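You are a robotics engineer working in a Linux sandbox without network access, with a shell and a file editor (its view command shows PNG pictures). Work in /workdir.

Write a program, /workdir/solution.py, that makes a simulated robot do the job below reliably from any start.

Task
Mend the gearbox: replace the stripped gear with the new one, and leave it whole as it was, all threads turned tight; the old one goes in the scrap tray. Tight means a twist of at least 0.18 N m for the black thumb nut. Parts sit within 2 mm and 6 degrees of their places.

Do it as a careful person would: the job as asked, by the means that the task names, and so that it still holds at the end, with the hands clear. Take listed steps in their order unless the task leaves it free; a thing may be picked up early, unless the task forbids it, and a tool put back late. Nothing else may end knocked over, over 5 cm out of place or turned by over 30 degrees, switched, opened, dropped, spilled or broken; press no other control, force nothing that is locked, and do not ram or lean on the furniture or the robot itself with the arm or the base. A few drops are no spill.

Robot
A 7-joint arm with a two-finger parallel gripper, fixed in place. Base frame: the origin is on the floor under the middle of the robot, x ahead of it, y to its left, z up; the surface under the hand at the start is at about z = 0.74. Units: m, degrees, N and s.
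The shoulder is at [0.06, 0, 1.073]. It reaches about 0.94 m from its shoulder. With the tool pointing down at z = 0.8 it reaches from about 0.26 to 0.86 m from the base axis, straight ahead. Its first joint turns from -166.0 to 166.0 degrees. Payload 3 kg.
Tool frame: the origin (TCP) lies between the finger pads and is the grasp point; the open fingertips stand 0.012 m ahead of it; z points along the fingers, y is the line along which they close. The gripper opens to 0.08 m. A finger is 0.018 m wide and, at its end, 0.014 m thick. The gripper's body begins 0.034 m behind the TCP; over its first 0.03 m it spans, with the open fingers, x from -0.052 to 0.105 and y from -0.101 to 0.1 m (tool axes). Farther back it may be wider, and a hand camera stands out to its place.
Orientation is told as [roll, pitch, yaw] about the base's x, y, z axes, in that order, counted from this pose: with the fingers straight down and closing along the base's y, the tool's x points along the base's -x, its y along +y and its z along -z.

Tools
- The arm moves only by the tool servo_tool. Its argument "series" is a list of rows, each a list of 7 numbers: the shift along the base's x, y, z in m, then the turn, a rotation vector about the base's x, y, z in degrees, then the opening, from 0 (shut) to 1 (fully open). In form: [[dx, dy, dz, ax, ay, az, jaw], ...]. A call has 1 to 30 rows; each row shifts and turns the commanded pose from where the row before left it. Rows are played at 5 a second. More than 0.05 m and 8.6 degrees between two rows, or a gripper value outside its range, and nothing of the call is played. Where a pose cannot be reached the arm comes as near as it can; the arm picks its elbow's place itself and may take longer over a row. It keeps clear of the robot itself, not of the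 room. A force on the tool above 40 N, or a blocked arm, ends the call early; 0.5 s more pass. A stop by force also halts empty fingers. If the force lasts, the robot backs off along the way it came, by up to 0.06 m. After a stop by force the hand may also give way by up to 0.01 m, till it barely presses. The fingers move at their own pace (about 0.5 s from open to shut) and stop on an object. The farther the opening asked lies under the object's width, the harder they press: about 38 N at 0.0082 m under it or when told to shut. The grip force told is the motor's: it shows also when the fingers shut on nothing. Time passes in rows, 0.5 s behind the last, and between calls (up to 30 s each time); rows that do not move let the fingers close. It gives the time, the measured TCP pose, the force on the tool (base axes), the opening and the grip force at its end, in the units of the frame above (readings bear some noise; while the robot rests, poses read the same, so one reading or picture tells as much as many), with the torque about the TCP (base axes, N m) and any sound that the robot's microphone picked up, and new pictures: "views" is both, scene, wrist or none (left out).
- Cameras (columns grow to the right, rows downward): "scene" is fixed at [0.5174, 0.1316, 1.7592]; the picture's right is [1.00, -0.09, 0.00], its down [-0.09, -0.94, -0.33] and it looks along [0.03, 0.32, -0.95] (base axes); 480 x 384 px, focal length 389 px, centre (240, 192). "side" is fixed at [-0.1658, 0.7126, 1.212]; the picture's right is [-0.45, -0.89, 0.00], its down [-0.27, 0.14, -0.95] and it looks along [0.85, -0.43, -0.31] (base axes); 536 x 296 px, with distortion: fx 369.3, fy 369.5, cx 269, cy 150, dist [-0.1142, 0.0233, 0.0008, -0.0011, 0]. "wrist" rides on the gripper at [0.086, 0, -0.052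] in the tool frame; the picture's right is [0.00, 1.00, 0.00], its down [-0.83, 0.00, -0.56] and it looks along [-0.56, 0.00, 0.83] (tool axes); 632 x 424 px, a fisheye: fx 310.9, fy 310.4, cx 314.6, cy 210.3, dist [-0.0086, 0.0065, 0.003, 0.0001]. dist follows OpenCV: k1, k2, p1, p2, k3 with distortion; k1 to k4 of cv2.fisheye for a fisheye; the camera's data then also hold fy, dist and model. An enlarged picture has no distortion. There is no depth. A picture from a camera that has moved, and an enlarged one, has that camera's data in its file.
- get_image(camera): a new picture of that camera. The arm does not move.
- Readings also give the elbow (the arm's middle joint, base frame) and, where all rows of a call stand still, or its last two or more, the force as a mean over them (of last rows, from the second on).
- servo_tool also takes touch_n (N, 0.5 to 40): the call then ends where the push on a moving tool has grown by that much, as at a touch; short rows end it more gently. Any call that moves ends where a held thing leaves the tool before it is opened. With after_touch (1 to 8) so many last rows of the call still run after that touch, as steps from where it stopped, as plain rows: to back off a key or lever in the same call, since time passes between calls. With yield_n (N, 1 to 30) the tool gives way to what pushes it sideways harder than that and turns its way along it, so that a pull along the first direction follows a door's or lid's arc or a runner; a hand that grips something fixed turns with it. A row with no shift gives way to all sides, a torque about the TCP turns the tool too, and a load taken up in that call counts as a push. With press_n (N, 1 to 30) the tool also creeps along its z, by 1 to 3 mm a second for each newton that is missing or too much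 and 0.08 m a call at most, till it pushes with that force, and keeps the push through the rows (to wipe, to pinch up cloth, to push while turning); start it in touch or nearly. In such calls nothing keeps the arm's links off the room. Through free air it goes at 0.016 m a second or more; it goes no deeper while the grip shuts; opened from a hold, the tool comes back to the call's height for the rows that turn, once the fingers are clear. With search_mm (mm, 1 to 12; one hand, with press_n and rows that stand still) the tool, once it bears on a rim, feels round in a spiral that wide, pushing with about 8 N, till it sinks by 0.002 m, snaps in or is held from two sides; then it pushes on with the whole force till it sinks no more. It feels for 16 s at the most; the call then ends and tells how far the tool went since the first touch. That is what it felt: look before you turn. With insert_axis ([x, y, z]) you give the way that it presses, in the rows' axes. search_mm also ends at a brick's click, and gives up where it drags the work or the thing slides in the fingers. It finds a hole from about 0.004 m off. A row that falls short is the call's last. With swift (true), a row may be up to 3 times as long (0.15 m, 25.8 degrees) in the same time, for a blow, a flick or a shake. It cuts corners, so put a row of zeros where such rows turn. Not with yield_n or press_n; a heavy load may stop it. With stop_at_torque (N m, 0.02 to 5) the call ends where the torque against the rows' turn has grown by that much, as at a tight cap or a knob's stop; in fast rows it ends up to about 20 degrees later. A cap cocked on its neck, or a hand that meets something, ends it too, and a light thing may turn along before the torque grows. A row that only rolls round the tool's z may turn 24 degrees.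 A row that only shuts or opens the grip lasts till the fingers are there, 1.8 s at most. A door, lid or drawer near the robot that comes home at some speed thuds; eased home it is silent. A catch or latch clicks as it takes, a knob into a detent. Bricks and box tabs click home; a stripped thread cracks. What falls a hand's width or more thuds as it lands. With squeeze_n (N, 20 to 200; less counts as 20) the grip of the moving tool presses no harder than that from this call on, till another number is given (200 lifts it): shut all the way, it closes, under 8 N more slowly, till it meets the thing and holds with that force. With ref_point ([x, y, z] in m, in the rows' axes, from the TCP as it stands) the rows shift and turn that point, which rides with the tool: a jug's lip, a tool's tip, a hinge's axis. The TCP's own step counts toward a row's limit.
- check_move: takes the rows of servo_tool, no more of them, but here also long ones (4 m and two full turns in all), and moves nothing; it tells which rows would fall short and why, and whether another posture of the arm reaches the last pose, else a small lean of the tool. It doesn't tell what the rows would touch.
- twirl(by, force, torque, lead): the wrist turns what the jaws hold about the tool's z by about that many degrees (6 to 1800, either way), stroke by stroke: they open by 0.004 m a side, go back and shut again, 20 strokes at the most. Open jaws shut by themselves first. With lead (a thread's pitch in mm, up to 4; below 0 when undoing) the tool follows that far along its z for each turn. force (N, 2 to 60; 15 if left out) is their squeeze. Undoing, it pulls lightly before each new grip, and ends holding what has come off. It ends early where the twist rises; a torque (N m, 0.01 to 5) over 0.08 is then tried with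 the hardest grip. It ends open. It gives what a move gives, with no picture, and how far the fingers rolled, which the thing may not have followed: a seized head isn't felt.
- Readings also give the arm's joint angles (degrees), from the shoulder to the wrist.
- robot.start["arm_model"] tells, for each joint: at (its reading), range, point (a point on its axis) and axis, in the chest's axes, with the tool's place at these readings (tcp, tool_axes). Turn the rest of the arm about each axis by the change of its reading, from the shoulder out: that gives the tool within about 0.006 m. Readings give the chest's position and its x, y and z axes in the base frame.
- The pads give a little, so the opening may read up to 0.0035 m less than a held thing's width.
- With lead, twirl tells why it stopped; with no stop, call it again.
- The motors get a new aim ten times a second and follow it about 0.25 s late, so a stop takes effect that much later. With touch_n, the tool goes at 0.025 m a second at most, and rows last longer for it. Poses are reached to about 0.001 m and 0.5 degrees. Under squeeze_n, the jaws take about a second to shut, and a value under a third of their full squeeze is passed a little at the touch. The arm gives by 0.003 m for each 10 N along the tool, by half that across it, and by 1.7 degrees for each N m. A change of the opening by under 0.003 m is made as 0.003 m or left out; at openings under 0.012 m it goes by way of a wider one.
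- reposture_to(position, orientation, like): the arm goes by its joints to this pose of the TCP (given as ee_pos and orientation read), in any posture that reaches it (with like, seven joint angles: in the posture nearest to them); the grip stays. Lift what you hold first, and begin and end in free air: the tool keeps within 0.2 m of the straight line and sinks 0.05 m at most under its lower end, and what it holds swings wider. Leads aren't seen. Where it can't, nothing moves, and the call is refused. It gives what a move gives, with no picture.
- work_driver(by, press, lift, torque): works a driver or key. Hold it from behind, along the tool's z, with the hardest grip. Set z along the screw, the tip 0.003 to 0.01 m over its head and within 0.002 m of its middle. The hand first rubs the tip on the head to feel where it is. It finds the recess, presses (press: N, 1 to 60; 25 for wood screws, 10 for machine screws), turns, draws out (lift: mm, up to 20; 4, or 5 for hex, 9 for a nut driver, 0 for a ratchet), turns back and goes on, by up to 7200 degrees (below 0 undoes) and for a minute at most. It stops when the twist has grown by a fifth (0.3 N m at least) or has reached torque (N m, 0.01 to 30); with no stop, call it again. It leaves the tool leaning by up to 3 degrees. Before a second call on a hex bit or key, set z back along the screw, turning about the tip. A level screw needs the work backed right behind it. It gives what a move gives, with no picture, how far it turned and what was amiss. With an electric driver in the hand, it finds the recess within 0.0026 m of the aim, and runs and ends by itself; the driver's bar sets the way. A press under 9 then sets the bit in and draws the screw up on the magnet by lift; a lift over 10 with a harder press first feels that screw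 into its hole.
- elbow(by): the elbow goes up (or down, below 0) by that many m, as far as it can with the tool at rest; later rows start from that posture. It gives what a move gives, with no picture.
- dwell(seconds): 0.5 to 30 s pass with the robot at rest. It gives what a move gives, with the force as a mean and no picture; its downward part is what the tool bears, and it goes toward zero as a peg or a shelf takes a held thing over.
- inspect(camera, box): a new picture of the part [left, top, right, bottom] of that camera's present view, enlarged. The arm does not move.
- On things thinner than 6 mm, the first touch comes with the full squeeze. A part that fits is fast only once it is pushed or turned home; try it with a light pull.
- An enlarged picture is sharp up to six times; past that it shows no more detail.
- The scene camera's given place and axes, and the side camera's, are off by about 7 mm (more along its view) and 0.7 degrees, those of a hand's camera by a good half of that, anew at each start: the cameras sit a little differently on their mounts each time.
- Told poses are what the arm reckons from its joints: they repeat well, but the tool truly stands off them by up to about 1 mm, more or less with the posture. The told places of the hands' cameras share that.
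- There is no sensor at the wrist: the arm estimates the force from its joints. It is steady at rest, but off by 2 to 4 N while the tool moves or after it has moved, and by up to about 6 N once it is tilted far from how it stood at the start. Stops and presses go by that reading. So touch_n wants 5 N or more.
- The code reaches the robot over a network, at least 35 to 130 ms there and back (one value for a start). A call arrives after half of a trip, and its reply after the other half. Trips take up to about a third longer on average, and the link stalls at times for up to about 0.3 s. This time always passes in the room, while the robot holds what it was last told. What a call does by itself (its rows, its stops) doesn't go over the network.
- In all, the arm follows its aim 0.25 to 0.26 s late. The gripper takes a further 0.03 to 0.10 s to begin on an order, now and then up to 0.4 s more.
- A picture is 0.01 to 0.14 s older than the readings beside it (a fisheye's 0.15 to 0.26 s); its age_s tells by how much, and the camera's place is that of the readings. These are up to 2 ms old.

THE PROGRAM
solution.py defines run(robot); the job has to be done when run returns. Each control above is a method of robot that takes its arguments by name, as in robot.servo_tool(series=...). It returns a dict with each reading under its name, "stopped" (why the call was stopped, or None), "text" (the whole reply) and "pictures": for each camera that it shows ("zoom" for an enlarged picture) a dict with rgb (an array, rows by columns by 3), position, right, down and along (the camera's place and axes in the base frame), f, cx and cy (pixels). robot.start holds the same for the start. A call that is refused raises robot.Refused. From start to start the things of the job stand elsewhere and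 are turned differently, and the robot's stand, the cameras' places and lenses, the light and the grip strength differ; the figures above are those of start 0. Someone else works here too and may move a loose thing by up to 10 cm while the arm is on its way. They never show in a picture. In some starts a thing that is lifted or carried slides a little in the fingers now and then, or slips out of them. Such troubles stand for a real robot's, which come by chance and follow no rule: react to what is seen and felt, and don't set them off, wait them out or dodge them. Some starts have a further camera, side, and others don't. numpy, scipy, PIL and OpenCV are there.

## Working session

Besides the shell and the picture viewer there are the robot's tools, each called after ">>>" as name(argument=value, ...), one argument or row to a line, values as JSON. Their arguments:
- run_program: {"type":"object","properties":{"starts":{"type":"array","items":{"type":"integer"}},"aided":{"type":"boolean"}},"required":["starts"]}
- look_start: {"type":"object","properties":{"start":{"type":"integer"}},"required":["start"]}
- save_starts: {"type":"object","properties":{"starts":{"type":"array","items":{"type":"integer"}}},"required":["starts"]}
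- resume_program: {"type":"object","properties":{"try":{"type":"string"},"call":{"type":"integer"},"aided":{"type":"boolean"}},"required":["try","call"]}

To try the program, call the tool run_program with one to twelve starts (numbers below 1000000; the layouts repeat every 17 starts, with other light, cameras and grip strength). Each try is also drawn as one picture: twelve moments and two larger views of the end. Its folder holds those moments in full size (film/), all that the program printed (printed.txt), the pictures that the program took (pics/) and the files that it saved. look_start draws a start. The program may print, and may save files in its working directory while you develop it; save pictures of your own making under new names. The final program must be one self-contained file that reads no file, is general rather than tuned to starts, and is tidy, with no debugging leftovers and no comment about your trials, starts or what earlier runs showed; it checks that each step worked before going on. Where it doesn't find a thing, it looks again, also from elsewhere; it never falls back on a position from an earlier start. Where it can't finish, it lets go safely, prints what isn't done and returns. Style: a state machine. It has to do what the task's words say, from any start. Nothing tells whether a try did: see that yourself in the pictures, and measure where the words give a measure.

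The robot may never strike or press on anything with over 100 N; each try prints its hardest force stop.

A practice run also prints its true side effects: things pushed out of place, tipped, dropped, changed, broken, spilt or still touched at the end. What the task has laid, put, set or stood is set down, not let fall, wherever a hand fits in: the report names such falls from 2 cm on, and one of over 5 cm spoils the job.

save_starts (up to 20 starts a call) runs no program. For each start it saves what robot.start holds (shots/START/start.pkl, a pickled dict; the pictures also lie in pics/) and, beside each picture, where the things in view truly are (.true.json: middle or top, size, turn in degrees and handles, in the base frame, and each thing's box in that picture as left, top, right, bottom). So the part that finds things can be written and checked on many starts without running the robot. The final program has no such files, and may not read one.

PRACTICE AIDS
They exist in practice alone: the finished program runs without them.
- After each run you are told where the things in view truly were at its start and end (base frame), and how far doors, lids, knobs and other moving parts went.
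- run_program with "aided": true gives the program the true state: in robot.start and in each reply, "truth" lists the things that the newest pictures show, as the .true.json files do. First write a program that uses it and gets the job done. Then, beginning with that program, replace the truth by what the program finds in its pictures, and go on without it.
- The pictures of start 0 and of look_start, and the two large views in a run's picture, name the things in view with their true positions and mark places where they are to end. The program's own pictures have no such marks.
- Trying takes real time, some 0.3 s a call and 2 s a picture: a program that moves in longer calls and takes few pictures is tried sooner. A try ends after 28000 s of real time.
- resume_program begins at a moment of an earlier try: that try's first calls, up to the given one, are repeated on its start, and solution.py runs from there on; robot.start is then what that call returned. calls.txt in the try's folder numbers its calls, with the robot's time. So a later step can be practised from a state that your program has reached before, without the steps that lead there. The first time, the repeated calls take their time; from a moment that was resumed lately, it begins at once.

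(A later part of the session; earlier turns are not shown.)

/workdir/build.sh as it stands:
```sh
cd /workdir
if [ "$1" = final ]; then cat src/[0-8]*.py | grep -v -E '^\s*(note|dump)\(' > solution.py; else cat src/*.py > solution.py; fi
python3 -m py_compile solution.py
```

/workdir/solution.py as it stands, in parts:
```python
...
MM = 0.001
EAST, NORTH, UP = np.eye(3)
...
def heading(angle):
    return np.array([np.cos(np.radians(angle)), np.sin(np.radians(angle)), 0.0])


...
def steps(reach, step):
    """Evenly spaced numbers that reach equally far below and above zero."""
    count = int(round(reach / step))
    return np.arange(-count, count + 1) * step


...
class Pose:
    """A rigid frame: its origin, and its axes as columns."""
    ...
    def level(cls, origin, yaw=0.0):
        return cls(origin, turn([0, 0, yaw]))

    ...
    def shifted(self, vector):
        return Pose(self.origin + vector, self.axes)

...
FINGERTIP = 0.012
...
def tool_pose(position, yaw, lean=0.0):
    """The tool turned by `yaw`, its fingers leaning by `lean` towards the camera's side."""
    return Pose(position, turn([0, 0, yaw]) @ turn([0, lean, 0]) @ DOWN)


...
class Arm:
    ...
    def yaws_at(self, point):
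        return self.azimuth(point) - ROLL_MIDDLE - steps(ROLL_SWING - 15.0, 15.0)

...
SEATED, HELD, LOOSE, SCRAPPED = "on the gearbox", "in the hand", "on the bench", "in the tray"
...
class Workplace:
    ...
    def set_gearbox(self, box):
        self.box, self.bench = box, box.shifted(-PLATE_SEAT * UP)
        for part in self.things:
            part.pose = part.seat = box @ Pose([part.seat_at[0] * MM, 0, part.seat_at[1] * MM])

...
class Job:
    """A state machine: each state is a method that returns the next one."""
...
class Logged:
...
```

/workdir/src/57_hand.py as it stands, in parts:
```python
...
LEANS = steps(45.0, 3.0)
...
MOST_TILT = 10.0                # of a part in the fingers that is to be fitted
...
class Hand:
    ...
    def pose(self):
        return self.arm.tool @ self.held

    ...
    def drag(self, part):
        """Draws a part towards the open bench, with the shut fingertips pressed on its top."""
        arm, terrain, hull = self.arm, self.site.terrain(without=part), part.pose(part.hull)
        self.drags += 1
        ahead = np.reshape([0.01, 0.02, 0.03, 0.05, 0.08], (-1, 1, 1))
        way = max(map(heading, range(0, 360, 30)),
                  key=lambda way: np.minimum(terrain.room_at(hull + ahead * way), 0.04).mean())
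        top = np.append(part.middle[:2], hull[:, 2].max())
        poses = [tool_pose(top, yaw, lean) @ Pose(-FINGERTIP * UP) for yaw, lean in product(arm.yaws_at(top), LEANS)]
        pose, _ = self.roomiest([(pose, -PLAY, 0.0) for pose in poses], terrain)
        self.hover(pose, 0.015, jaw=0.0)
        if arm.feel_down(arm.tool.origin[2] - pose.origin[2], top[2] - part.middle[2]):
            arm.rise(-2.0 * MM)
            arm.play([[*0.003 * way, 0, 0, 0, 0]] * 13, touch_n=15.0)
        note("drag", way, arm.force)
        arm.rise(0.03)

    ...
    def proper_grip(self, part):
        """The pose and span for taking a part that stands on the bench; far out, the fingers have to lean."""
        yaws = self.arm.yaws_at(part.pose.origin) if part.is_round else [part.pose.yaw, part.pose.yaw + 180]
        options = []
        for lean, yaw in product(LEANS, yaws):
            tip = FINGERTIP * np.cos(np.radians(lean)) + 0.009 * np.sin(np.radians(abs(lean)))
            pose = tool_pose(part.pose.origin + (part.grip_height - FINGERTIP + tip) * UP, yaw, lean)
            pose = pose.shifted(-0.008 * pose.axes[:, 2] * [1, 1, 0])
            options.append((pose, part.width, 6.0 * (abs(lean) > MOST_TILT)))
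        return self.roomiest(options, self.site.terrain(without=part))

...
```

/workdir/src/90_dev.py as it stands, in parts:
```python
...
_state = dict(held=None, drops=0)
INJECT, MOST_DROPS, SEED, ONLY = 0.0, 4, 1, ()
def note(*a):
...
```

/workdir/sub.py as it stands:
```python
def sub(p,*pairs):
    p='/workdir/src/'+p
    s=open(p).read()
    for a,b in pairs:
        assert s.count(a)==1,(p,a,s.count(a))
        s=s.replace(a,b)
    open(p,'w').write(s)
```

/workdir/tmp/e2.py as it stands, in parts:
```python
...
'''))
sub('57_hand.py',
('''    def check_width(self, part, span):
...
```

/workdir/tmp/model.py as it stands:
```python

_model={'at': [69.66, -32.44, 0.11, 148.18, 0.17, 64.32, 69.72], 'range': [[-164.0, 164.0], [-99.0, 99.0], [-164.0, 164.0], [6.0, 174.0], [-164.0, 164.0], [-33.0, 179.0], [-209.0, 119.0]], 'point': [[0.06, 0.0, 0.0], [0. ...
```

View /workdir/tmp/m.png

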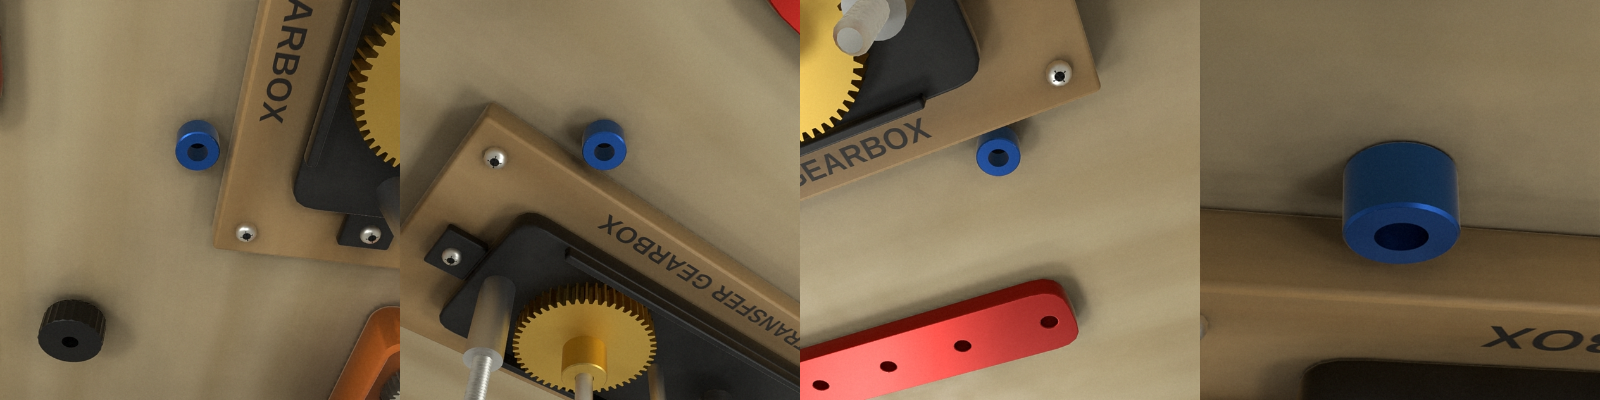

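```bash
cd /workdir; sed -n '/^class Sight/,$p' src/58_sight.py; sed -n '/^class View/,/def project/p' src/10_view.py; grep -n "def moved" -A6 src/*.py; grep -n "# mount\|# calib" runs/035_start0/log.txt | head; sed -n 294,297p runs/035_start0/calls.txt; sed -n 275,296p <(grep -v "^ " runs/035_start0/log.txt) | cut -c1-110
```

```text
class Sight:
    """Measures things with the camera on the hand."""

    def __init__(self, arm, site, hand):
        self.arm, self.site, self.hand = arm, site, hand

    def screens(self, part):
        screens = self.arm.finger_screens() + self.site.screens(part)
        if self.hand.part not in (None, part):
            screens += [(self.hand.pose, body) for body in self.hand.part.shape.solids]
        return screens

    def calibrate(self, views, fits, height=None):
        """Fits the camera's seat and the gearbox to all views together; `height` is the plate's, if it was felt."""
        rows = np.concatenate([np.hstack([np.eye(3), -view.told.axes]) for view in views] + [0.1 * np.eye(6)[3:]])
        wanted = np.concatenate([fit.pose.origin for fit in fits] + [np.zeros(3)])
        if height is not None:
            rows, wanted = np.vstack([rows, 100 * np.eye(6)[2]]), np.append(wanted, 100 * height)
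        solution = np.linalg.lstsq(rows, wanted, rcond=None)[0]
        fit = refine(views, CLOSED_TOP, Pose.level(solution[:3], fits[-1].pose.yaw),
                     [0.003, 0.003, 0.003 * (height is None), 0, 0, 1], np.array([2, 1.5, 1, 0.7, 0.5, 0.5]) * MM,
                     mount=np.append(solution[3:], np.zeros(3)), mount_spread=[0.005] * 3 + [0.5] * 3)
        note("calib", fit.pose.origin, fit.pose.yaw, fit.mount, fit.quality)
        if fit.quality < GOOD_FIT:
            raise Trouble("the views of the gearbox do not agree")
        self.arm.mount = fit.mount
        return fit.pose

    def look_at(self, part, reach, give=0.0, least=GOOD_FIT):
        """Measures a thing that stands level near where it is thought to be; tells whether it is there."""
        site, screens = self.site, self.screens(part)
        view = self.arm.close_up(part.middle, 0.575 * part.size[0] + reach + 0.004)
        halves = (0, 180) if part is site.plate and part.place == LOOSE else (0,)
        coarseness = (0.7 if part.is_round else 1.2 if part is site.plate else 2.5) * MM
        skews = [0.0] if part.is_round else steps(8.0, 1.5)
        spread = [0.004 - give, 0.004 - give, give, 0, 0, 0 if part.is_round else 2]
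        fits = [match(view, part.shape, [part.pose.moved([0, 0, 0, 0, 0, half + skew]) for skew in skews],
                      level_shifts(reach, coarseness), spread, screens, coarseness) for half in halves]
        fit = max(fits, key=lambda fit: fit.quality)
        note("look", part.name, (fit.pose.origin - part.pose.origin) / MM, fit.pose.origin, *[f.quality for f in fits])
        dump("look", view=view, shape=part.name, guess=part.pose, fit=fit, screens=screens, tool=self.arm.tool, box=site.box)
        if fit.quality > least:
            part.pose = fit.pose
        return fit.quality > least

    def look_in_hand(self):
        """Measures how the carried part sits between the fingers; tells whether it was made out."""
        hand, part, tool = self.hand, self.hand.part, self.arm.tool
        hand.check_hold()
        view = self.arm.close_up(hand.pose(part.centre), part.size[0] / 2 + 0.012)
        tilts = steps(12.0, 4.0) if part.is_round else steps(8.0, 1.0)
        poses = [tool @ Pose(axes=turn([0, tilt, 0])) @ hand.held for tilt in tilts]
        shifts = grid(tool.axes[:, 0], steps(0.01, 0.7 * MM), tool.axes[:, 2], steps(0.01, 0.7 * MM))
        spread = [0.004, 0.001, 0.004, 0.7, 4.0, 0 if part.is_round else 0.7]
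        fit = match(view, part.shape, poses, shifts, spread, self.screens(part))
        seen = tool.inverse() @ fit.pose
        note("hand", part.name, (seen.origin - hand.held.origin) / MM, seen.origin / MM, seen.axes[:, 2], fit.quality)
        dump("hand", view=view, shape=part.name, guess=hand.pose, fit=fit, screens=self.screens(part), tool=tool)
        if fit.quality < GOOD_FIT:
            return False
        if part.is_round:
            axis = seen.axes[:, 2]
            across = unit(np.cross(NORTH, axis))
            seen.axes = np.column_stack([across, np.cross(axis, across), axis])
        hand.held = seen
        return True

    def viewpoints(self, point, distance):
        """Three poses of the tool that show a point from all round; for a far point they lean towards it."""
        azimuth = self.arm.azimuth(point)
        for lean in (0.0, 10.0, 20.0, 30.0, 40.0):
            slant = Pose(point, turn(-lean * heading(azimuth + 90)))
            rolls = ROLL_MIDDLE + (120.0 - lean) * np.array([-1, 0, 1])
            poses = [slant @ tool_pose(distance * UP, azimuth - roll) for roll in rolls]
            if not any(self.arm.overreach(pose) for pose in poses):
                return poses if self.arm.roll < ROLL_MIDDLE else poses[::-1]
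        raise Trouble("the place is out of reach")

    def examine(self, part, spot, reach=0.03):
        """Looks for a part near a spot on the bench, however it may lie; gives the best fit."""
        site = self.site
        terrain = site.terrain()
        pile = terrain.tops_near(spot.origin + level_shifts(reach + 0.01, 0.01)).max()
        point, views = spot.origin + (0.01 + min(pile, 0.05) / 2) * UP, []
        for pose in self.viewpoints(point, 0.06 + part.size[0] / 2):
            self.hand.hover(self.hand.drawn_in(pose, terrain), 0.0, jaw=FULL_OPENING)
            views.append(self.arm.close_up(point, part.size[0] / 2 + reach + 0.015))
        masks = [site.chart.mask(view, part.colour) for view in views]
        fit = find_part(views, masks, part, spot, reach, min(pile, 0.07), site.solids(part), site.screens(part))
        note("examine", part.name, site.box.local(spot.origin), site.box.local(fit.pose(part.centre)), "tilt", fit.pose.tilt, fit.quality)
        dump("examine", views=views, wood=site.chart.wood, shape=part.name, spot=spot, reach=reach, pile=pile, fit=fit, box=site.box, screens=site.screens(part), others=[(o.name, o.place, o.pose) for o in site.others(part)])
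        return fit


def find_part(views, masks, part, spot, reach, pile, solids, screens):
    """Tries all ways in which a part can lie near a spot, on the bench or on things up to `pile` high."""
    shape, cell = part.shape.smooth, np.clip(part.size[0] / 25, 1.0 * MM, 2.0 * MM)
    poses = [pose.shifted(spot.origin) for pose in part.ways_to_lie(spot.yaw)]
    first, last = np.array([-reach, -reach, -2.0 * MM]), np.array([reach, reach, pile + 4.0 * MM])
    extent = np.concatenate([pose(part.hull) for pose in poses])
    volume = Volume(views, masks, extent.min(0) + first - 2 * cell, extent.max(0) + last + 2 * cell, cell)
    volume.colour[within(volume.points, solids)] = -2.0
    tries = []
    for pose in poses:
        shift, score = volume.best_shift(shape, part.core, pose, first, last)
        tries.append((score, pose.shifted(shift)))
    tries.sort(key=lambda pair: -pair[0])
    spread = [0.003, 0.003, 0.003, 8.0, 8.0, 0 if part.is_round else 3.0]
    reaches = np.array([1.5, 1.0, 0.7, 0.5, 0.5]) * cell
    fits = [refine(views, shape, pose, spread, reaches, screens) for _, pose in tries[:6]]
    for fit in fits:
        colour = np.mean([sample(mask, view.project(fit.pose(part.core))[None]) for view, mask in zip(views, masks)])
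        if colour < 0.3 or within(fit.pose(part.hull), solids, 2.0).mean() > 0.08:
            fit.quality = 0.0
    return max(fits, key=lambda fit: fit.quality * sum(
        shape.evidence(shape.outline(fit.pose, view.camera.origin, screens)) for view in views))
class View:
    """One picture with its camera; `mount` is how the camera truly sits against its told place."""

    def __init__(self, picture, mount=np.zeros(6)):
        self.lens = {key: picture.get(key) for key in ("f", "fy", "cx", "cy", "dist", "model")}
        self.rgb = np.asarray(picture["rgb"])
        axes = np.column_stack([picture[key] for key in ("right", "down", "along")])
        self.told = Pose(picture["position"], Rotation.from_matrix(axes).as_matrix())
        self.camera = self.told.moved(mount)
        self.smoothed = {}

    def project(self, points, camera=None):
src/00_head.py:105:    def moved(self, step):
src/00_head.py-106-        """This frame after a shift and a turn (six numbers) in its own axes."""
src/00_head.py-107-        return self @ Pose(step[:3], turn(step[3:]))
src/00_head.py-108-
src/00_head.py-109-    def shifted(self, vector):
src/00_head.py-110-        return Pose(self.origin + vector, self.axes)
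src/00_head.py-111-
20:   # calib [0.6381 0.479  0.7944] -44.788 [-0.0021  0.0048  0.0044 -0.3289  0.1     0.2211] 0.861
23:   # calib [0.6381 0.479  0.7895] -44.791 [-0.0021  0.002   0.0085 -0.3395  0.1025  0.2233] 0.853
294 856.0 s servo_tool
295 856.2 s get_image
296 863.1 s servo_tool
297 863.2 s inspect
275 servo {'n': 20} 791.8 [0.6423, 0.3905, 0.8412] [0.0, 0.0, -156.4] F [-0.44, 0.12, 1.14] Mz 0.32 w 0.0796 0
276 inspect {'camera': 'wrist', 'box': [205, 101, 429, 325]}
277 elbow {'by': 0.15} 822.9 [0.6423, 0.3903, 0.8413] [0.0, 0.0, -156.5] F [-0.5, -1.0, 1.6] Mz 0.07 w 0.0796 
278 servo {'n': 27} 831.4 [0.639, 0.3867, 0.8009] [-0.1, -27.2, 53.9] F [-1.2, 0.56, 0.21] Mz 0.08 w 0.0444 0.
279 inspect {'camera': 'wrist', 'box': [253, 122, 381, 250]}
280 servo {'n': 6} 837.4 [0.6373, 0.3858, 0.7924] [0.1, -26.8, 38.5] F [0.03, 1.35, 1.09] Mz -0.01 w 0.0 16.5 
281 servo {'touch_n': 6.0, 'n': 21} 841.2 [0.637, 0.3864, 0.7629] [0.1, -26.8, 38.5] F [-0.8, 0.3, 2.0] Mz -0.
282 servo {'n': 1} 842.1 [0.6372, 0.3866, 0.7629] [0.1, -26.9, 38.5] F [-0.9, -0.1, 5.2] Mz 0.01 w 0.0 17.2 j 
283 servo {'touch_n': 15.0, 'n': 13} 845.3 [0.6372, 0.3472, 0.7612] [0.1, -26.8, 38.5] F [-0.4, 0.8, 1.1] Mz -
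284 servo {'n': 3} 846.5 [0.6373, 0.3467, 0.7904] [0.1, -26.8, 38.5] F [-0.5, -0.1, -0.1] Mz -0.12 w 0.0 17.4 
285 servo {'n': 3} 847.8 [0.6371, 0.3471, 0.8792] [0.2, -26.8, 38.4] F [0.0, 1.1, 0.6] Mz -0.14 w 0.0 16.5 j 3
286 servo {'n': 14} 851.7 [0.519, 0.3147, 1.0196] [-0.3, -0.2, 45.5] F [-0.13, -0.39, 1.04] Mz 0.15 w 0.08 0.1
287 get_image {'camera': 'wrist'}
288 servo {'n': 15} 856.0 [0.6594, 0.4577, 1.0192] [-0.3, -0.2, 45.5] F [-1.67, 0.42, 2.03] Mz 0.04 w 0.08 0.1
289 get_image {'camera': 'wrist'}
290 servo {'n': 15} 863.1 [0.6445, 0.389, 0.8414] [0.0, 0.0, -36.0] F [-0.32, 0.96, 1.08] Mz 0.31 w 0.08 0.0 j
291 inspect {'camera': 'wrist', 'box': [206, 100, 430, 324]}
292 servo {'n': 19} 868.7 [0.6446, 0.3893, 0.841] [0.1, 0.0, 84.0] F [-0.51, -0.41, 1.43] Mz 0.17 w 0.08 0.0 j
293 inspect {'camera': 'wrist', 'box': [207, 104, 429, 326]}
294 servo {'n': 19} 874.3 [0.6444, 0.3895, 0.8412] [0.1, 0.0, -156.3] F [-0.87, -0.26, 1.42] Mz -0.01 w 0.08 0
295 inspect {'camera': 'wrist', 'box': [203, 102, 427, 326]}
296 elbow {'by': 0.15} 905.3 [0.6444, 0.3895, 0.8412] [0.1, 0.0, -156.3] F [-1.0, -0.1, 1.4] Mz -0.01 w 0.08 0
```

```bash
cd /workdir; python3 - <<'E'
from sub import sub
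sub('57_hand.py',
('''            options.append((pose, part.width, 6.0 * (abs(lean) > MOST_TILT)))
''', '''            options += [(pose.shifted(aside * MM * heading(yaw)), part.width,
                         6.0 * (abs(lean) > MOST_TILT) + 3.2 * abs(aside)) for aside in (0, -4, 4)]
'''),
('''        poses = [tool_pose(top, yaw, lean) @ Pose(-FINGERTIP * UP) for yaw, lean in product(arm.yaws_at(top), LEANS)]
''', '''        poses = [tool_pose(top, yaw, lean) @ Pose([0.008 * np.sign(lean), 0, -FINGERTIP])
                 for yaw, lean in product(arm.yaws_at(top), LEANS)]
'''),
('''"""Draws a part towards the open bench, with the shut fingertips pressed on its top."""''',
 '''"""Draws a part towards the open bench, with the lowest edge of the shut fingertips pressed on its top."""'''))
E
cat > tmp/restore.py <<'E'

def restore(robot, box, yaw, mount, done, places):
    robot = Logged(robot)
    st = dict(robot.start); st['arm_model'] = _model
    st['pictures'] = robot.get_image(camera='wrist')['pictures']; robot.start = st
    job = Job(robot); site = job.site
    job.arm.mount = np.array(mount); site.set_gearbox(Pose.level(box, yaw))
    for part in site.things:
        if part.name in places:
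            part.place, xy = places[part.name]
            part.pose = Pose.level([*xy, site.bench.origin[2]], yaw)
        elif part is site.new: part.place = SEATED
    job.steps = job.steps[done:]
    for nut in site.nuts: nut.tight = False
    job.find_gearbox = job.survey
    return job
E
cat > tmp/exp5.py <<'E'
def run(robot):
    job = restore(robot, [0.6381, 0.479, 0.7895], -44.791, [-0.0021, 0.002, 0.0085, -0.3395, 0.1025, 0.2233], 7, {
        'spacer': (LOOSE, (0.645, 0.389)), 'double gear': (LOOSE, (0.605, 0.216)), 'top plate': (LOOSE, (0.533, 0.387)),
        'left thumb nut': (LOOSE, (0.455, 0.507)), 'right thumb nut': (LOOSE, (0.681, 0.297)),
        'stripped gear': (SCRAPPED, (0.817, 0.399)), 'scrap tray': (LOOSE, (0.819, 0.398))})
    job.steps = job.steps[:1]
    job.run()
E
sh build.sh; cat tmp/restore.py tmp/exp5.py tmp/model.py >> solution.py; python3 -m py_compile solution.py; sed -n 290,292p runs/035_start0/calls.txt
```

```text
290 846.5 s servo_tool
291 847.8 s servo_tool
292 851.7 s servo_tool
```

>>> resume_program(
  try="035_start0",
  call=291,
  aided=true,
)

```text
start 0: the program crashed; ended at 853 s after 6 calls; force stops 0; side effects: none; picture: runs/036_start0/film.png
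truly, at the start (base frame, m): new gear middle [0.765, 0.503, 0.75], turned -29.0 degrees; double gear middle [0.635, 0.483, 0.774], turned -45.0 degrees; input pinion middle [0.611, 0.507, 0.774], turned -45.0 degrees; gearbox top plate middle [0.638, 0.479, 0.794], turned -45.0 degrees; black thumb nut middle [0.59, 0.527, 0.805], turned -45.0 degrees; black thumb nut middle [0.686, 0.431, 0.805], turned -45.0 degrees; stripped gear middle [0.659, 0.458, 0.77], turned -45.0 degrees; scrap tray top [0.818, 0.398, 0.744], turned -45.0 degrees
truly, at the end (base frame, m): new gear middle [0.659, 0.458, 0.77], turned -145.0 degrees; shaft collar middle [0.643, 0.39, 0.744], turned -67.0 degrees; double gear middle [0.604, 0.217, 0.754], turned 44.0 degrees; input pinion middle [0.611, 0.507, 0.774], turned -45.0 degrees; gearbox top plate middle [0.533, 0.387, 0.744], turned -45.0 degrees; black thumb nut middle [0.455, 0.507, 0.747], turned 103.0 degrees; black thumb nut middle [0.681, 0.297, 0.747], turned -2.0 degrees; stripped gear middle [0.817, 0.399, 0.754], turned -133.0 degrees; scrap tray top [0.819, 0.398, 0.744], turned -45.0 degrees; scrap tray middle [0.819, 0.398, 0.751], turned -45.0 degrees; gearbox leaflet middle [0.921, 0.575, 0.873], turned -40.0 degrees; canopy hoop middle [0.618, 0.719, 0.763], turned -45.0 degrees; canopy hoop middle [0.587, 0.75, 0.763], turned -45.0 degrees; mudguard middle [0.412, 0.698, 0.756], turned -45.0 degrees; long side board middle [0.376, 0.655, 0.761], turned -45.0 degrees; mudguard middle [0.453, 0.739, 0.756], turned -45.0 degrees
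Traceback (most recent call last):
  File "solution.py", line 2139, in run
    job.run()
    ~~~~~~~^^
  File "solution.py", line 1640, in run
    state = state()
  File "solution.py", line 1725, in survey
    site.enter(chart)
    ~~~~~~~~~~^^^^^^^
  File "solution.py", line 1116, in enter
    self.locate()
    ~~~~~~~~~~~^^
  File "solution.py", line 1141, in locate
    for thing in sought for pose, misfit in self.patches(thing) if misfit < 1.3]
                                            ~~~~~~~~~~~~^^^^^^^
  File "solution.py", line 1132, in patches
    ignored = self.gearbox_cells() | self.furniture
              ~~~~~~~~~~~~~~~~~~~~~^~~~~~~~~~~~~~~~
TypeError: unsupported operand type(s) for |: 'bool' and 'NoneType'
```

```bash
cd /workdir; cut -c1-180 runs/036_start0/log.txt | head -80
```

```text
1 get_image {'camera': 'wrist'}
   # STATE survey spacer
2 servo {'n': 1} 848.8 [0.6373, 0.3471, 0.879] [0.1, -26.8, 38.5] F [0.1, 0.6, 0.6] Mz -0.12 w 0.0 17.5 j 37 -3 -32 e1.30 
3 servo {'n': 7} 850.8 [0.5188, 0.315, 1.0201] [0.0, -0.2, 45.3] F [-0.83, -0.33, 1.49] Mz 0.04 w 0.08 0.1 j 52 -18 -12 e1.38 
4 get_image {'camera': 'wrist'}
5 servo {'n': 8} 853.3 [0.6595, 0.4572, 1.0192] [0.0, -0.1, 45.3] F [-0.13, 0.24, 1.59] Mz -0.07 w 0.08 0.0 j 47 -16 -13 e1.25 
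6 get_image {'camera': 'wrist'}
```

```bash
cd /workdir; sed -i 's/    job.find_gearbox = job.survey/    job.find_gearbox = job.survey; site.furniture = np.zeros((len(Chart.AXIS),) * 2, bool)/' tmp/restore.py; sh build.sh; cat tmp/restore.py tmp/exp5.py tmp/model.py >> solution.py; python3 -m py_compile solution.py; grep -n "aside\|0.008 \* np.sign" src/57_hand.py
```

```text
103:        poses = [tool_pose(top, yaw, lean) @ Pose([0.008 * np.sign(lean), 0, -FINGERTIP])
217:            options += [(pose.shifted(aside * MM * heading(yaw)), part.width,
218:                         6.0 * (abs(lean) > MOST_TILT) + 3.2 * abs(aside)) for aside in (0, -4, 4)]
```

>>> resume_program(
  try="035_start0",
  call=291,
  aided=true,
)

```text
start 0: the program ran to its end; ended at 895 s after 24 calls; force stops 0; side effects: none; picture: runs/037_start0/film.png
truly, at the start (base frame, m): new gear middle [0.765, 0.503, 0.75], turned -29.0 degrees; double gear middle [0.635, 0.483, 0.774], turned -45.0 degrees; input pinion middle [0.611, 0.507, 0.774], turned -45.0 degrees; gearbox top plate middle [0.638, 0.479, 0.794], turned -45.0 degrees; black thumb nut middle [0.59, 0.527, 0.805], turned -45.0 degrees; black thumb nut middle [0.686, 0.431, 0.805], turned -45.0 degrees; stripped gear middle [0.659, 0.458, 0.77], turned -45.0 degrees; scrap tray top [0.818, 0.398, 0.744], turned -45.0 degrees
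truly, at the end (base frame, m): new gear middle [0.659, 0.458, 0.77], turned -145.0 degrees; shaft collar middle [0.659, 0.458, 0.784], turned 29.0 degrees; double gear middle [0.604, 0.217, 0.754], turned 44.0 degrees; input pinion middle [0.611, 0.507, 0.774], turned -45.0 degrees; gearbox top plate middle [0.533, 0.387, 0.744], turned -45.0 degrees; black thumb nut middle [0.455, 0.507, 0.747], turned 103.0 degrees; black thumb nut middle [0.681, 0.297, 0.747], turned -2.0 degrees; stripped gear middle [0.817, 0.399, 0.754], turned -133.0 degrees; scrap tray top [0.819, 0.398, 0.744], turned -45.0 degrees; long side board middle [0.345, 0.624, 0.761], turned -45.0 degrees
The gearbox is mended: the new gear is in, both nuts are tight, the old gear is in the tray.
```

```bash
cd /workdir; cut -c1-180 runs/037_start0/log.txt | head -80
```

```text
1 get_image {'camera': 'wrist'}
   # STATE survey spacer
2 servo {'n': 1} 848.8 [0.6373, 0.3471, 0.879] [0.1, -26.8, 38.5] F [0.2, 0.6, 0.5] Mz -0.12 w 0.0 17.5 j 37 -3 -32 e1.30 
3 servo {'n': 7} 850.8 [0.5188, 0.3153, 1.0197] [-0.1, -0.1, 45.3] F [0.0, -0.41, 1.78] Mz 0.03 w 0.08 0.1 j 52 -18 -12 e1.38 
4 get_image {'camera': 'wrist'}
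5 servo {'n': 8} 853.3 [0.6592, 0.4578, 1.0193] [-0.1, -0.1, 45.3] F [-0.17, 0.14, 1.65] Mz -0.02 w 0.08 0.0 j 47 -15 -12 e1.25 
6 get_image {'camera': 'wrist'}
   @ dump 1 chart
   # STATE choose spacer
   # STATE fetch spacer
   # plan [ 0.0671 -0.0633 -0.0365] roll -5.029 lean 0.0 span 0.013 over 0.0 crowd 7.5 cost 20.59
7 servo {'n': 16} 861.7 [0.6413, 0.3867, 0.7984] [0.0, -0.3, 39.1] F [0.17, 1.15, 1.68] Mz 0.33 w 0.046 0.0 j 46 -14 -14 e1.22 
8 inspect {'camera': 'wrist', 'box': [262, 182, 374, 294]}
   # look spacer [-0.9187  0.6526  0.    ] [0.6433 0.39   0.7395] 0.85
   @ dump 2 look
   # plan [ 0.066  -0.0634 -0.0365] roll -5.029 lean 0.0 span 0.013 over 0.0 crowd 7.5 cost 20.589
9 servo {'n': 5} 866.3 [0.6399, 0.3871, 0.7871] [0.0, -0.3, 39.1] F [-0.13, -0.16, 1.31] Mz 0.16 w 0.0256 0.1 j 45 -14 -14 e1.22 
10 servo {'n': 3} 867.5 [0.6399, 0.387, 0.7871] [0.0, -0.3, 39.1] F [-0.14, -0.42, 1.19] Mz 0.16 w 0.0256 0.1 j 45 -14 -14 e1.22 
11 servo {'touch_n': 8.0, 'n': 16} 871.3 [0.6405, 0.3873, 0.7528] [-0.1, -0.3, 39.1] F [0.2, -0.5, 2.1] Mz 0.14 w 0.0256 0.1 j 46 -14 -15 e1.20 
12 servo {'squeeze_n': 32.0, 'n': 1} 873.3 [0.6404, 0.3873, 0.7527] [-0.1, -0.3, 39.1] F [0.14, -0.54, 2.01] Mz 0.14 w 0.0128 27.2 j 46 -14 -15 e1.20 
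   # PICK spacer
13 servo {'n': 4} 875.2 [0.6402, 0.3873, 0.7726] [0.0, -0.2, 39.1] F [0.2, 0.1, 0.6] Mz 0.1 w 0.0128 26.8 j 46 -14 -15 e1.21 
   # STATE choose spacer
   # STATE fit spacer
14 servo {'n': 17} 879.9 [0.6622, 0.4558, 0.8327] [0.0, -0.1, 135.6] F [-0.45, 0.21, 1.49] Mz 0.07 w 0.0128 27.0 j 35 2 -97 e1.19 
15 inspect {'camera': 'wrist', 'box': [260, 273, 376, 389]}
   # hand spacer [ 0.7615 -0.5218 -0.6916] [-3.1572 -0.5218 12.5287] [-0.0261 -0.0017 -0.9997] 0.977
   @ dump 3 hand
16 servo {'n': 1} 881.1 [0.6611, 0.4562, 0.833] [0.0, -0.1, 135.5] F [-0.3, 1.3, 1.5] Mz 0.14 w 0.0128 27.1 j 35 2 -97 e1.19 
17 servo {'n': 4} 882.6 [0.661, 0.4558, 0.8122] [0.0, -0.1, 135.5] F [-0.6, -0.6, 1.9] Mz 0.43 w 0.0128 26.8 j 35 3 -97 e1.18 
18 servo {'touch_n': 7.0, 'n': 14} 886.2 [0.6611, 0.4557, 0.7923] [0.0, -0.1, 135.5] F [-0.6, -1.1, 2.2] Mz 0.25 w 0.0128 26.8 j 35 3 -96 e1.17 stopped in row 14: TOUCH
   # fit gap 0.277 [-0.6 -1.1  2.2]
   # DROP
19 servo {'n': 1} 887.2 [0.6611, 0.4557, 0.7923] [0.0, -0.1, 135.5] F [-0.45, -0.84, 1.69] Mz 0.25 w 0.0248 0.0 j 35 3 -96 e1.17 
20 servo {'n': 4} 888.7 [0.6611, 0.4557, 0.8266] [0.0, -0.1, 135.5] F [0.6, -0.9, 0.8] Mz 0.13 w 0.0248 0.3 j 34 3 -96 e1.19 
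   # STATE check_seat spacer
21 servo {'n': 2} 889.9 [0.6612, 0.4558, 0.8269] [0.0, -0.1, 135.5] F [0.94, -0.8, 1.44] Mz 0.09 w 0.0456 0.1 j 34 3 -96 e1.19 
22 inspect {'camera': 'wrist', 'box': [264, 203, 370, 309]}
   # look spacer [ 0.8159 -0.6089  1.2107] [0.6599 0.4575 0.7807] 0.836
   @ dump 4 look
   # seat check True [ 0.8159 -0.6089  1.2107]
   # STATE choose spacer
   # STATE withdraw []
23 servo {'n': 6} 892.2 [0.6605, 0.4552, 0.9793] [0.0, -0.1, 135.5] F [-0.3, -0.2, 1.2] Mz 0.12 w 0.0456 0.1 j 33 5 -96 e1.24 
24 repos {'position': [0.4396195565481539, 0.28779399648301807, 1.038961334642254], 'orientation': [-0.008830067553077183, -0.002084898480753055, 87.1656784309167], 'like': [37.164
```

```bash
cd /workdir; cp -r src old/src_037; sh build.sh; sed -i 's/^INJECT, MOST_DROPS, SEED, ONLY = 0.0, 4, 1, ()/INJECT, MOST_DROPS, SEED, ONLY = 0.02, 3, 3, ()/' solution.py; grep -n "^INJECT" solution.py
```

```text
2060:INJECT, MOST_DROPS, SEED, ONLY = 0.02, 3, 3, ()
```

>>> run_program(
  starts=[2,3,5,6,8,9,10,14],
  aided=true,
)

```text
start 2: the program ran to its end; ended at 1048 s after 401 calls; force stops 0; side effects: none; picture: runs/038_start2/film.png
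truly, at the start (base frame, m): new gear middle [0.165, 0.524, 0.75], turned 72.0 degrees; double gear middle [0.108, 0.64, 0.774], turned 0.0 degrees; input pinion middle [0.074, 0.64, 0.774], turned 0.0 degrees; gearbox top plate middle [0.113, 0.64, 0.794], turned 0.0 degrees; black thumb nut middle [0.045, 0.64, 0.805], turned 0.0 degrees; black thumb nut middle [0.181, 0.64, 0.805], turned 0.0 degrees; stripped gear middle [0.143, 0.64, 0.77], turned 0.0 degrees; scrap tray top [0.298, 0.71, 0.744], turned 0.0 degrees
truly, at the end (base frame, m): new gear middle [0.143, 0.64, 0.77], turned 108.0 degrees; double gear middle [0.108, 0.64, 0.774], turned 0.0 degrees; input pinion middle [0.074, 0.64, 0.774], turned 0.0 degrees; gearbox top plate middle [0.113, 0.64, 0.794], turned 0.0 degrees; black thumb nut middle [0.045, 0.64, 0.805], turned 123.0 degrees; black thumb nut middle [0.181, 0.64, 0.805], turned 149.0 degrees; stripped gear middle [0.298, 0.706, 0.754], turned 94.0 degrees; scrap tray top [0.298, 0.71, 0.744], turned 0.0 degrees; long side board middle [-0.197, 0.535, 0.761], turned 0.0 degrees; long side board middle [-0.197, 0.579, 0.761], turned 0.0 degrees; mudguard middle [-0.202, 0.635, 0.756], turned 0.0 degrees; mudguard middle [-0.202, 0.693, 0.756], turned 0.0 degrees; canopy hoop middle [-0.071, 0.795, 0.763], turned 0.0 degrees
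Setback in park: the arm was stopped in row 1: the held thing left the tool (injected)
Setback in scrap: the scrap tray is not where it was
Setback in park: the place on the bench is not free
Setback in park: the arm was stopped in row 1: the held thing left the tool (injected)
Setback in fit: the arm was stopped in row 1: the held thing left the tool (injected)
The right thumb nut is tight: it bears 0.43 N m.
The left thumb nut is tight: it bears 0.24 N m.
The gearbox is mended: the new gear is in, both nuts are tight, the old gear is in the tray.

start 3: the program ran to its end; ended at 1321 s after 474 calls; force stops 0; side effects: none; picture: runs/038_start3/film.png
truly, at the start (base frame, m): new gear middle [0.247, 0.642, 0.75], turned -57.0 degrees; double gear middle [0.008, 0.69, 0.774], turned 0.0 degrees; input pinion middle [-0.026, 0.69, 0.774], turned 0.0 degrees; gearbox top plate middle [0.013, 0.69, 0.794], turned 0.0 degrees; black thumb nut middle [-0.055, 0.69, 0.805], turned 0.0 degrees; black thumb nut middle [0.081, 0.69, 0.805], turned 0.0 degrees; stripped gear middle [0.043, 0.69, 0.77], turned 0.0 degrees; scrap tray top [0.198, 0.76, 0.744], turned 0.0 degrees; long side board middle [-0.297, 0.585, 0.761], turned 0.0 degrees; long side board middle [-0.297, 0.629, 0.761], turned 0.0 degrees; mudguard middle [-0.302, 0.685, 0.756], turned 0.0 degrees; mudguard middle [-0.302, 0.743, 0.756], turned 0.0 degrees
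truly, at the end (base frame, m): new gear middle [0.043, 0.69, 0.77], turned -61.0 degrees; double gear middle [0.008, 0.69, 0.774], turned -15.0 degrees; input pinion middle [-0.026, 0.69, 0.774], turned 0.0 degrees; gearbox top plate middle [0.013, 0.69, 0.794], turned 0.0 degrees; black thumb nut middle [-0.055, 0.69, 0.805], turned 112.0 degrees; black thumb nut middle [0.081, 0.69, 0.805], turned 123.0 degrees; stripped gear middle [0.198, 0.755, 0.754], turned -65.0 degrees; scrap tray top [0.198, 0.76, 0.744], turned 0.0 degrees; long side board middle [-0.297, 0.585, 0.761], turned 0.0 degrees; long side board middle [-0.297, 0.629, 0.761], turned 0.0 degrees
Setback in park: the arm was stopped in row 1: the held thing left the tool (injected)
Setback in park: the arm was stopped in row 1: the held thing left the tool (injected)
Setback in fit: the arm was stopped in row 1: the held thing left the tool (injected)
The right thumb nut is tight: it bears 0.33 N m.
The left thumb nut is tight: it bears 0.24 N m.
The gearbox is mended: the new gear is in, both nuts are tight, the old gear is in the tray.

start 5: the program ran to its end; ended at 938 s after 387 calls; force stops 0; side effects: none; picture: runs/038_start5/film.png
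truly, at the start (base frame, m): new gear middle [0.475, 0.542, 0.75], turned -13.0 degrees; double gear middle [0.599, 0.447, 0.774], turned -45.0 degrees; input pinion middle [0.575, 0.471, 0.774], turned -45.0 degrees; gearbox top plate middle [0.603, 0.444, 0.794], turned -45.0 degrees; black thumb nut middle [0.555, 0.492, 0.805], turned -45.0 degrees; black thumb nut middle [0.651, 0.396, 0.805], turned -45.0 degrees; stripped gear middle [0.624, 0.422, 0.77], turned -45.0 degrees; scrap tray top [0.769, 0.27, 0.744], turned -9.0 degrees; long side board middle [0.309, 0.589, 0.761], turned -45.0 degrees; long side board middle [0.34, 0.62, 0.761], turned -45.0 degrees; mudguard middle [0.377, 0.663, 0.756], turned -45.0 degrees
truly, at the end (base frame, m): new gear middle [0.624, 0.423, 0.77], turned 3.0 degrees; double gear middle [0.599, 0.447, 0.774], turned 45.0 degrees; input pinion middle [0.575, 0.471, 0.774], turned -45.0 degrees; gearbox top plate middle [0.603, 0.444, 0.794], turned -45.0 degrees; black thumb nut middle [0.555, 0.492, 0.805], turned 79.0 degrees; black thumb nut middle [0.651, 0.396, 0.805], turned 107.0 degrees; stripped gear middle [0.765, 0.264, 0.754], turned -50.0 degrees; scrap tray top [0.769, 0.27, 0.744], turned -9.0 degrees; long side board middle [0.309, 0.589, 0.761], turned -45.0 degrees; long side board middle [0.34, 0.62, 0.761], turned -45.0 degrees; mudguard middle [0.377, 0.663, 0.756], turned -45.0 degrees
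Setback in fetch: the arm was stopped in row 1: the held thing left the tool (injected)
Setback in fetch: the arm was stopped in row 1: the held thing left the tool (injected)
Setback in fit: the arm was stopped in row 1: the held thing left the tool (injected)
The right thumb nut is tight: it bears 0.36 N m.
The left thumb nut is tight: it bears 0.28 N m.
The gearbox is mended: the new gear is in, both nuts are tight, the old gear is in the tray.

start 6: the program ran to its end; ended at 1067 s after 404 calls; force stops 0; side effects: none; picture: runs/038_start6/film.png
truly, at the start (base frame, m): new gear middle [0.215, 0.542, 0.75], turned -11.0 degrees; double gear middle [0.358, 0.64, 0.774], turned 0.0 degrees; input pinion middle [0.324, 0.64, 0.774], turned 0.0 degrees; gearbox top plate middle [0.363, 0.64, 0.794], turned 0.0 degrees; black thumb nut middle [0.295, 0.64, 0.805], turned 0.0 degrees; black thumb nut middle [0.431, 0.64, 0.805], turned 0.0 degrees; stripped gear middle [0.393, 0.64, 0.77], turned 0.0 degrees; scrap tray top [0.435, 0.511, 0.744], turned 83.0 degrees; long side board middle [0.053, 0.535, 0.761], turned 0.0 degrees; long side board middle [0.053, 0.579, 0.761], turned 0.0 degrees; mudguard middle [0.048, 0.635, 0.756], turned 0.0 degrees; mudguard middle [0.048, 0.693, 0.756], turned 0.0 degrees; short end board middle [0.038, 0.747, 0.756], turned 90.0 degrees; canopy hoop middle [0.135, 0.795, 0.763], turned 0.0 degrees; canopy hoop middle [0.179, 0.795, 0.763], turned 0.0 degrees; short end board middle [0.038, 0.792, 0.756], turned 90.0 degrees
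truly, at the end (base frame, m): new gear middle [0.393, 0.64, 0.77], turned -15.0 degrees; double gear middle [0.358, 0.64, 0.774], turned 0.0 degrees; input pinion middle [0.324, 0.64, 0.774], turned 0.0 degrees; gearbox top plate middle [0.363, 0.64, 0.794], turned 0.0 degrees; black thumb nut middle [0.295, 0.64, 0.805], turned -74.0 degrees; black thumb nut middle [0.431, 0.64, 0.805], turned 176.0 degrees; stripped gear middle [0.433, 0.508, 0.754], turned -1.0 degrees; scrap tray top [0.435, 0.511, 0.744], turned 83.0 degrees; long side board middle [0.053, 0.535, 0.761], turned 0.0 degrees; long side board middle [0.053, 0.579, 0.761], turned 0.0 degrees; scrap tray middle [0.435, 0.511, 0.751], turned 83.0 degrees; mudguard middle [0.048, 0.635, 0.756], turned 0.0 degrees; mudguard middle [0.048, 0.693, 0.756], turned 0.0 degrees; canopy hoop middle [0.179, 0.795, 0.763], turned 0.0 degrees
Setback in park: the arm was stopped in row 1: the held thing left the tool (injected)
Setback in take_off: the arm was stopped in row 1: the held thing left the tool (injected)
Setback in fit: the arm was stopped in row 1: the held thing left the tool (injected)
The right thumb nut is tight: it bears 0.29 N m.
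The left thumb nut is tight: it bears 0.40 N m.
The gearbox is mended: the new gear is in, both nuts are tight, the old gear is in the tray.

start 8: the program ran to its end; ended at 1192 s after 244 calls; force stops 0; side effects: gear nut on the floor; picture: runs/038_start8/film.png
truly, at the start (base frame, m): new gear middle [0.651, 0.14, 0.75], turned -170.0 degrees; double gear middle [0.64, -0.007, 0.774], turned -90.0 degrees; input pinion middle [0.64, 0.027, 0.774], turned -90.0 degrees; gearbox top plate middle [0.64, -0.012, 0.794], turned -90.0 degrees; black thumb nut middle [0.64, 0.056, 0.805], turned -90.0 degrees; black thumb nut middle [0.64, -0.08, 0.805], turned -90.0 degrees; stripped gear middle [0.64, -0.042, 0.77], turned -90.0 degrees; scrap tray top [0.625, -0.22, 0.744], turned 33.0 degrees; long side board middle [0.535, 0.298, 0.761], turned -90.0 degrees
truly, at the end (base frame, m): new gear middle [0.651, 0.14, 0.75], turned -170.0 degrees; double gear middle [0.64, -0.007, 0.774], turned -90.0 degrees; input pinion middle [0.64, 0.027, 0.774], turned -90.0 degrees; gearbox top plate middle [0.64, -0.012, 0.794], turned -90.0 degrees; black thumb nut middle [0.51, 0.098, 0.747], turned 53.0 degrees; black thumb nut middle [-0.454, -0.119, 0.013], turned -13.0 degrees; stripped gear middle [0.64, -0.042, 0.77], turned -90.0 degrees; scrap tray top [0.626, -0.221, 0.744], turned 33.0 degrees; long side board middle [0.535, 0.298, 0.761], turned -90.0 degrees; long side board middle [0.579, 0.298, 0.761], turned -90.0 degrees; mudguard middle [0.635, 0.303, 0.756], turned -90.0 degrees; canopy hoop middle [0.795, 0.172, 0.763], turned -90.0 degrees; scrap tray middle [0.626, -0.221, 0.751], turned 33.0 degrees; mudguard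 middle [0.693, 0.303, 0.756], turned -90.0 degrees; canopy hoop middle [0.795, 0.216, 0.763], turned -90.0 degrees; gearbox leaflet middle [0.883, -0.131, 0.873], turned -101.0 degrees
Setback in park: the arm was stopped in row 1: the held thing left the tool (injected)
Setback in search: the right thumb nut was not found
Setback in search: the right thumb nut was not found
Setback in search: the right thumb nut was not found
The gearbox is not mended. The right thumb nut is not found. Not done:
  putting the right thumb nut on the bench
  putting the top plate on the bench
  putting the double gear on the bench
  putting the spacer on the bench
  putting the stripped gear in the tray
  putting the new gear on the gearbox
  putting the spacer on the gearbox
  putting the double gear on the gearbox
  putting the top plate on the gearbox
  putting the right thumb nut on the gearbox, tight
  putting the left thumb nut on the gearbox, tight

start 9: the program ran to its end; ended at 1179 s after 443 calls; force stops 0; side effects: none; picture: runs/038_start9/film.png
truly, at the start (base frame, m): new gear middle [0.821, 0.047, 0.75], turned 105.0 degrees; double gear middle [0.74, -0.057, 0.774], turned -90.0 degrees; input pinion middle [0.74, -0.023, 0.774], turned -90.0 degrees; gearbox top plate middle [0.74, -0.062, 0.794], turned -90.0 degrees; black thumb nut middle [0.74, 0.006, 0.805], turned -90.0 degrees; black thumb nut middle [0.74, -0.13, 0.805], turned -90.0 degrees; stripped gear middle [0.74, -0.092, 0.77], turned -90.0 degrees; scrap tray top [0.607, -0.223, 0.744], turned 67.0 degrees
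truly, at the end (base frame, m): new gear middle [0.74, -0.092, 0.77], turned 163.0 degrees; double gear middle [0.74, -0.057, 0.774], turned -90.0 degrees; input pinion middle [0.74, -0.023, 0.774], turned -90.0 degrees; gearbox top plate middle [0.74, -0.063, 0.794], turned -90.0 degrees; black thumb nut middle [0.74, 0.006, 0.805], turned 55.0 degrees; black thumb nut middle [0.74, -0.13, 0.805], turned 65.0 degrees; stripped gear middle [0.603, -0.223, 0.754], turned -47.0 degrees; scrap tray top [0.607, -0.223, 0.744], turned 67.0 degrees; scrap tray middle [0.607, -0.223, 0.751], turned 67.0 degrees; long side board middle [0.635, 0.248, 0.761], turned -90.0 degrees; long side board middle [0.679, 0.248, 0.761], turned -90.0 degrees; mudguard middle [0.735, 0.253, 0.756], turned -90.0 degrees
Setback in take_off: the arm was stopped in row 1: the held thing left the tool (injected)
Setback in fit: the arm was stopped in row 6: the held thing left the tool
Setback in fetch: the arm was stopped in row 1: the held thing left the tool (injected)
Setback in fetch: the arm was stopped in row 1: the held thing left the tool (injected)
The right thumb nut is tight: it bears 0.24 N m.
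Setback in fit: the arm was stopped in row 4: the held thing left the tool
The left thumb nut is tight: it bears 0.25 N m.
The gearbox is mended: the new gear is in, both nuts are tight, the old gear is in the tray.

start 10: the program ran to its end; ended at 1058 s after 404 calls; force stops 0; side effects: none; picture: runs/038_start10/film.png
truly, at the start (base frame, m): new gear middle [0.15, 0.579, 0.75], turned 99.0 degrees; double gear middle [0.058, 0.74, 0.774], turned 0.0 degrees; input pinion middle [0.024, 0.74, 0.774], turned 0.0 degrees; gearbox top plate middle [0.063, 0.74, 0.794], turned 0.0 degrees; black thumb nut middle [-0.005, 0.74, 0.805], turned 0.0 degrees; black thumb nut middle [0.131, 0.74, 0.805], turned 0.0 degrees; stripped gear middle [0.092, 0.74, 0.77], turned 0.0 degrees; scrap tray top [0.233, 0.754, 0.744], turned -9.0 degrees
truly, at the end (base frame, m): new gear middle [0.092, 0.74, 0.77], turned 105.0 degrees; double gear middle [0.057, 0.74, 0.774], turned -1.0 degrees; input pinion middle [0.024, 0.74, 0.774], turned 0.0 degrees; gearbox top plate middle [0.063, 0.74, 0.794], turned 0.0 degrees; black thumb nut middle [-0.006, 0.74, 0.805], turned 117.0 degrees; black thumb nut middle [0.13, 0.74, 0.805], turned 155.0 degrees; stripped gear middle [0.231, 0.751, 0.754], turned 67.0 degrees; scrap tray top [0.233, 0.754, 0.744], turned -9.0 degrees; long side board middle [-0.248, 0.635, 0.761], turned 0.0 degrees; long side board middle [-0.248, 0.679, 0.761], turned 0.0 degrees
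Setback in park: the arm was stopped in row 1: the held thing left the tool (injected)
Setback in take_off: the arm was stopped in row 1: the held thing left the tool (injected)
Setback in park: the arm was stopped in row 1: the held thing left the tool (injected)
Setback in fetch: the fingers met something over the top plate
The right thumb nut is tight: it bears 0.31 N m.
The left thumb nut is tight: it bears 0.28 N m.
The gearbox is mended: the new gear is in, both nuts are tight, the old gear is in the tray.

start 14: the program ran to its end; ended at 1113 s after 211 calls; force stops 0; side effects: gear nut on the floor; picture: runs/038_start14/film.png
truly, at the start (base frame, m): new gear middle [0.366, 0.707, 0.75], turned -23.0 degrees; double gear middle [0.208, 0.74, 0.774], turned 0.0 degrees; input pinion middle [0.174, 0.74, 0.774], turned 0.0 degrees; gearbox top plate middle [0.213, 0.74, 0.794], turned 0.0 degrees; black thumb nut middle [0.145, 0.74, 0.805], turned 0.0 degrees; black thumb nut middle [0.281, 0.74, 0.805], turned 0.0 degrees; stripped gear middle [0.242, 0.74, 0.77], turned 0.0 degrees; scrap tray top [0.397, 0.81, 0.744], turned 0.0 degrees; long side board middle [-0.098, 0.635, 0.761], turned 0.0 degrees; long side board middle [-0.098, 0.679, 0.761], turned 0.0 degrees; mudguard middle [-0.103, 0.735, 0.756], turned 0.0 degrees; mudguard middle [-0.103, 0.793, 0.756], turned 0.0 degrees
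truly, at the end (base frame, m): new gear middle [0.366, 0.707, 0.75], turned -23.0 degrees; double gear middle [0.208, 0.74, 0.774], turned 0.0 degrees; input pinion middle [0.174, 0.74, 0.774], turned 0.0 degrees; gearbox top plate middle [0.213, 0.74, 0.794], turned 0.0 degrees; black thumb nut middle [0.575, 0.887, 0.013], turned -106.0 degrees; black thumb nut middle [0.281, 0.74, 0.805], turned 0.0 degrees; stripped gear middle [0.242, 0.74, 0.77], turned 0.0 degrees; scrap tray top [0.397, 0.81, 0.744], turned 0.0 degrees; long side board middle [-0.098, 0.635, 0.761], turned 0.0 degrees
Setback in park: the arm was stopped in row 1: the held thing left the tool (injected)
Setback in search: the left thumb nut was not found
Setback in search: the left thumb nut was not found
Setback in search: the left thumb nut was not found
The gearbox is not mended. The left thumb nut is not found. Not done:
  putting the left thumb nut on the bench
  putting the right thumb nut on the bench
  putting the top plate on the bench
  putting the double gear on the bench
  putting the spacer on the bench
  putting the stripped gear in the tray
  putting the new gear on the gearbox
  putting the spacer on the gearbox
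  putting the double gear on the gearbox
  putting the top plate on the gearbox
  putting the right thumb nut on the gearbox, tight
  putting the left thumb nut on the gearbox, tight
```

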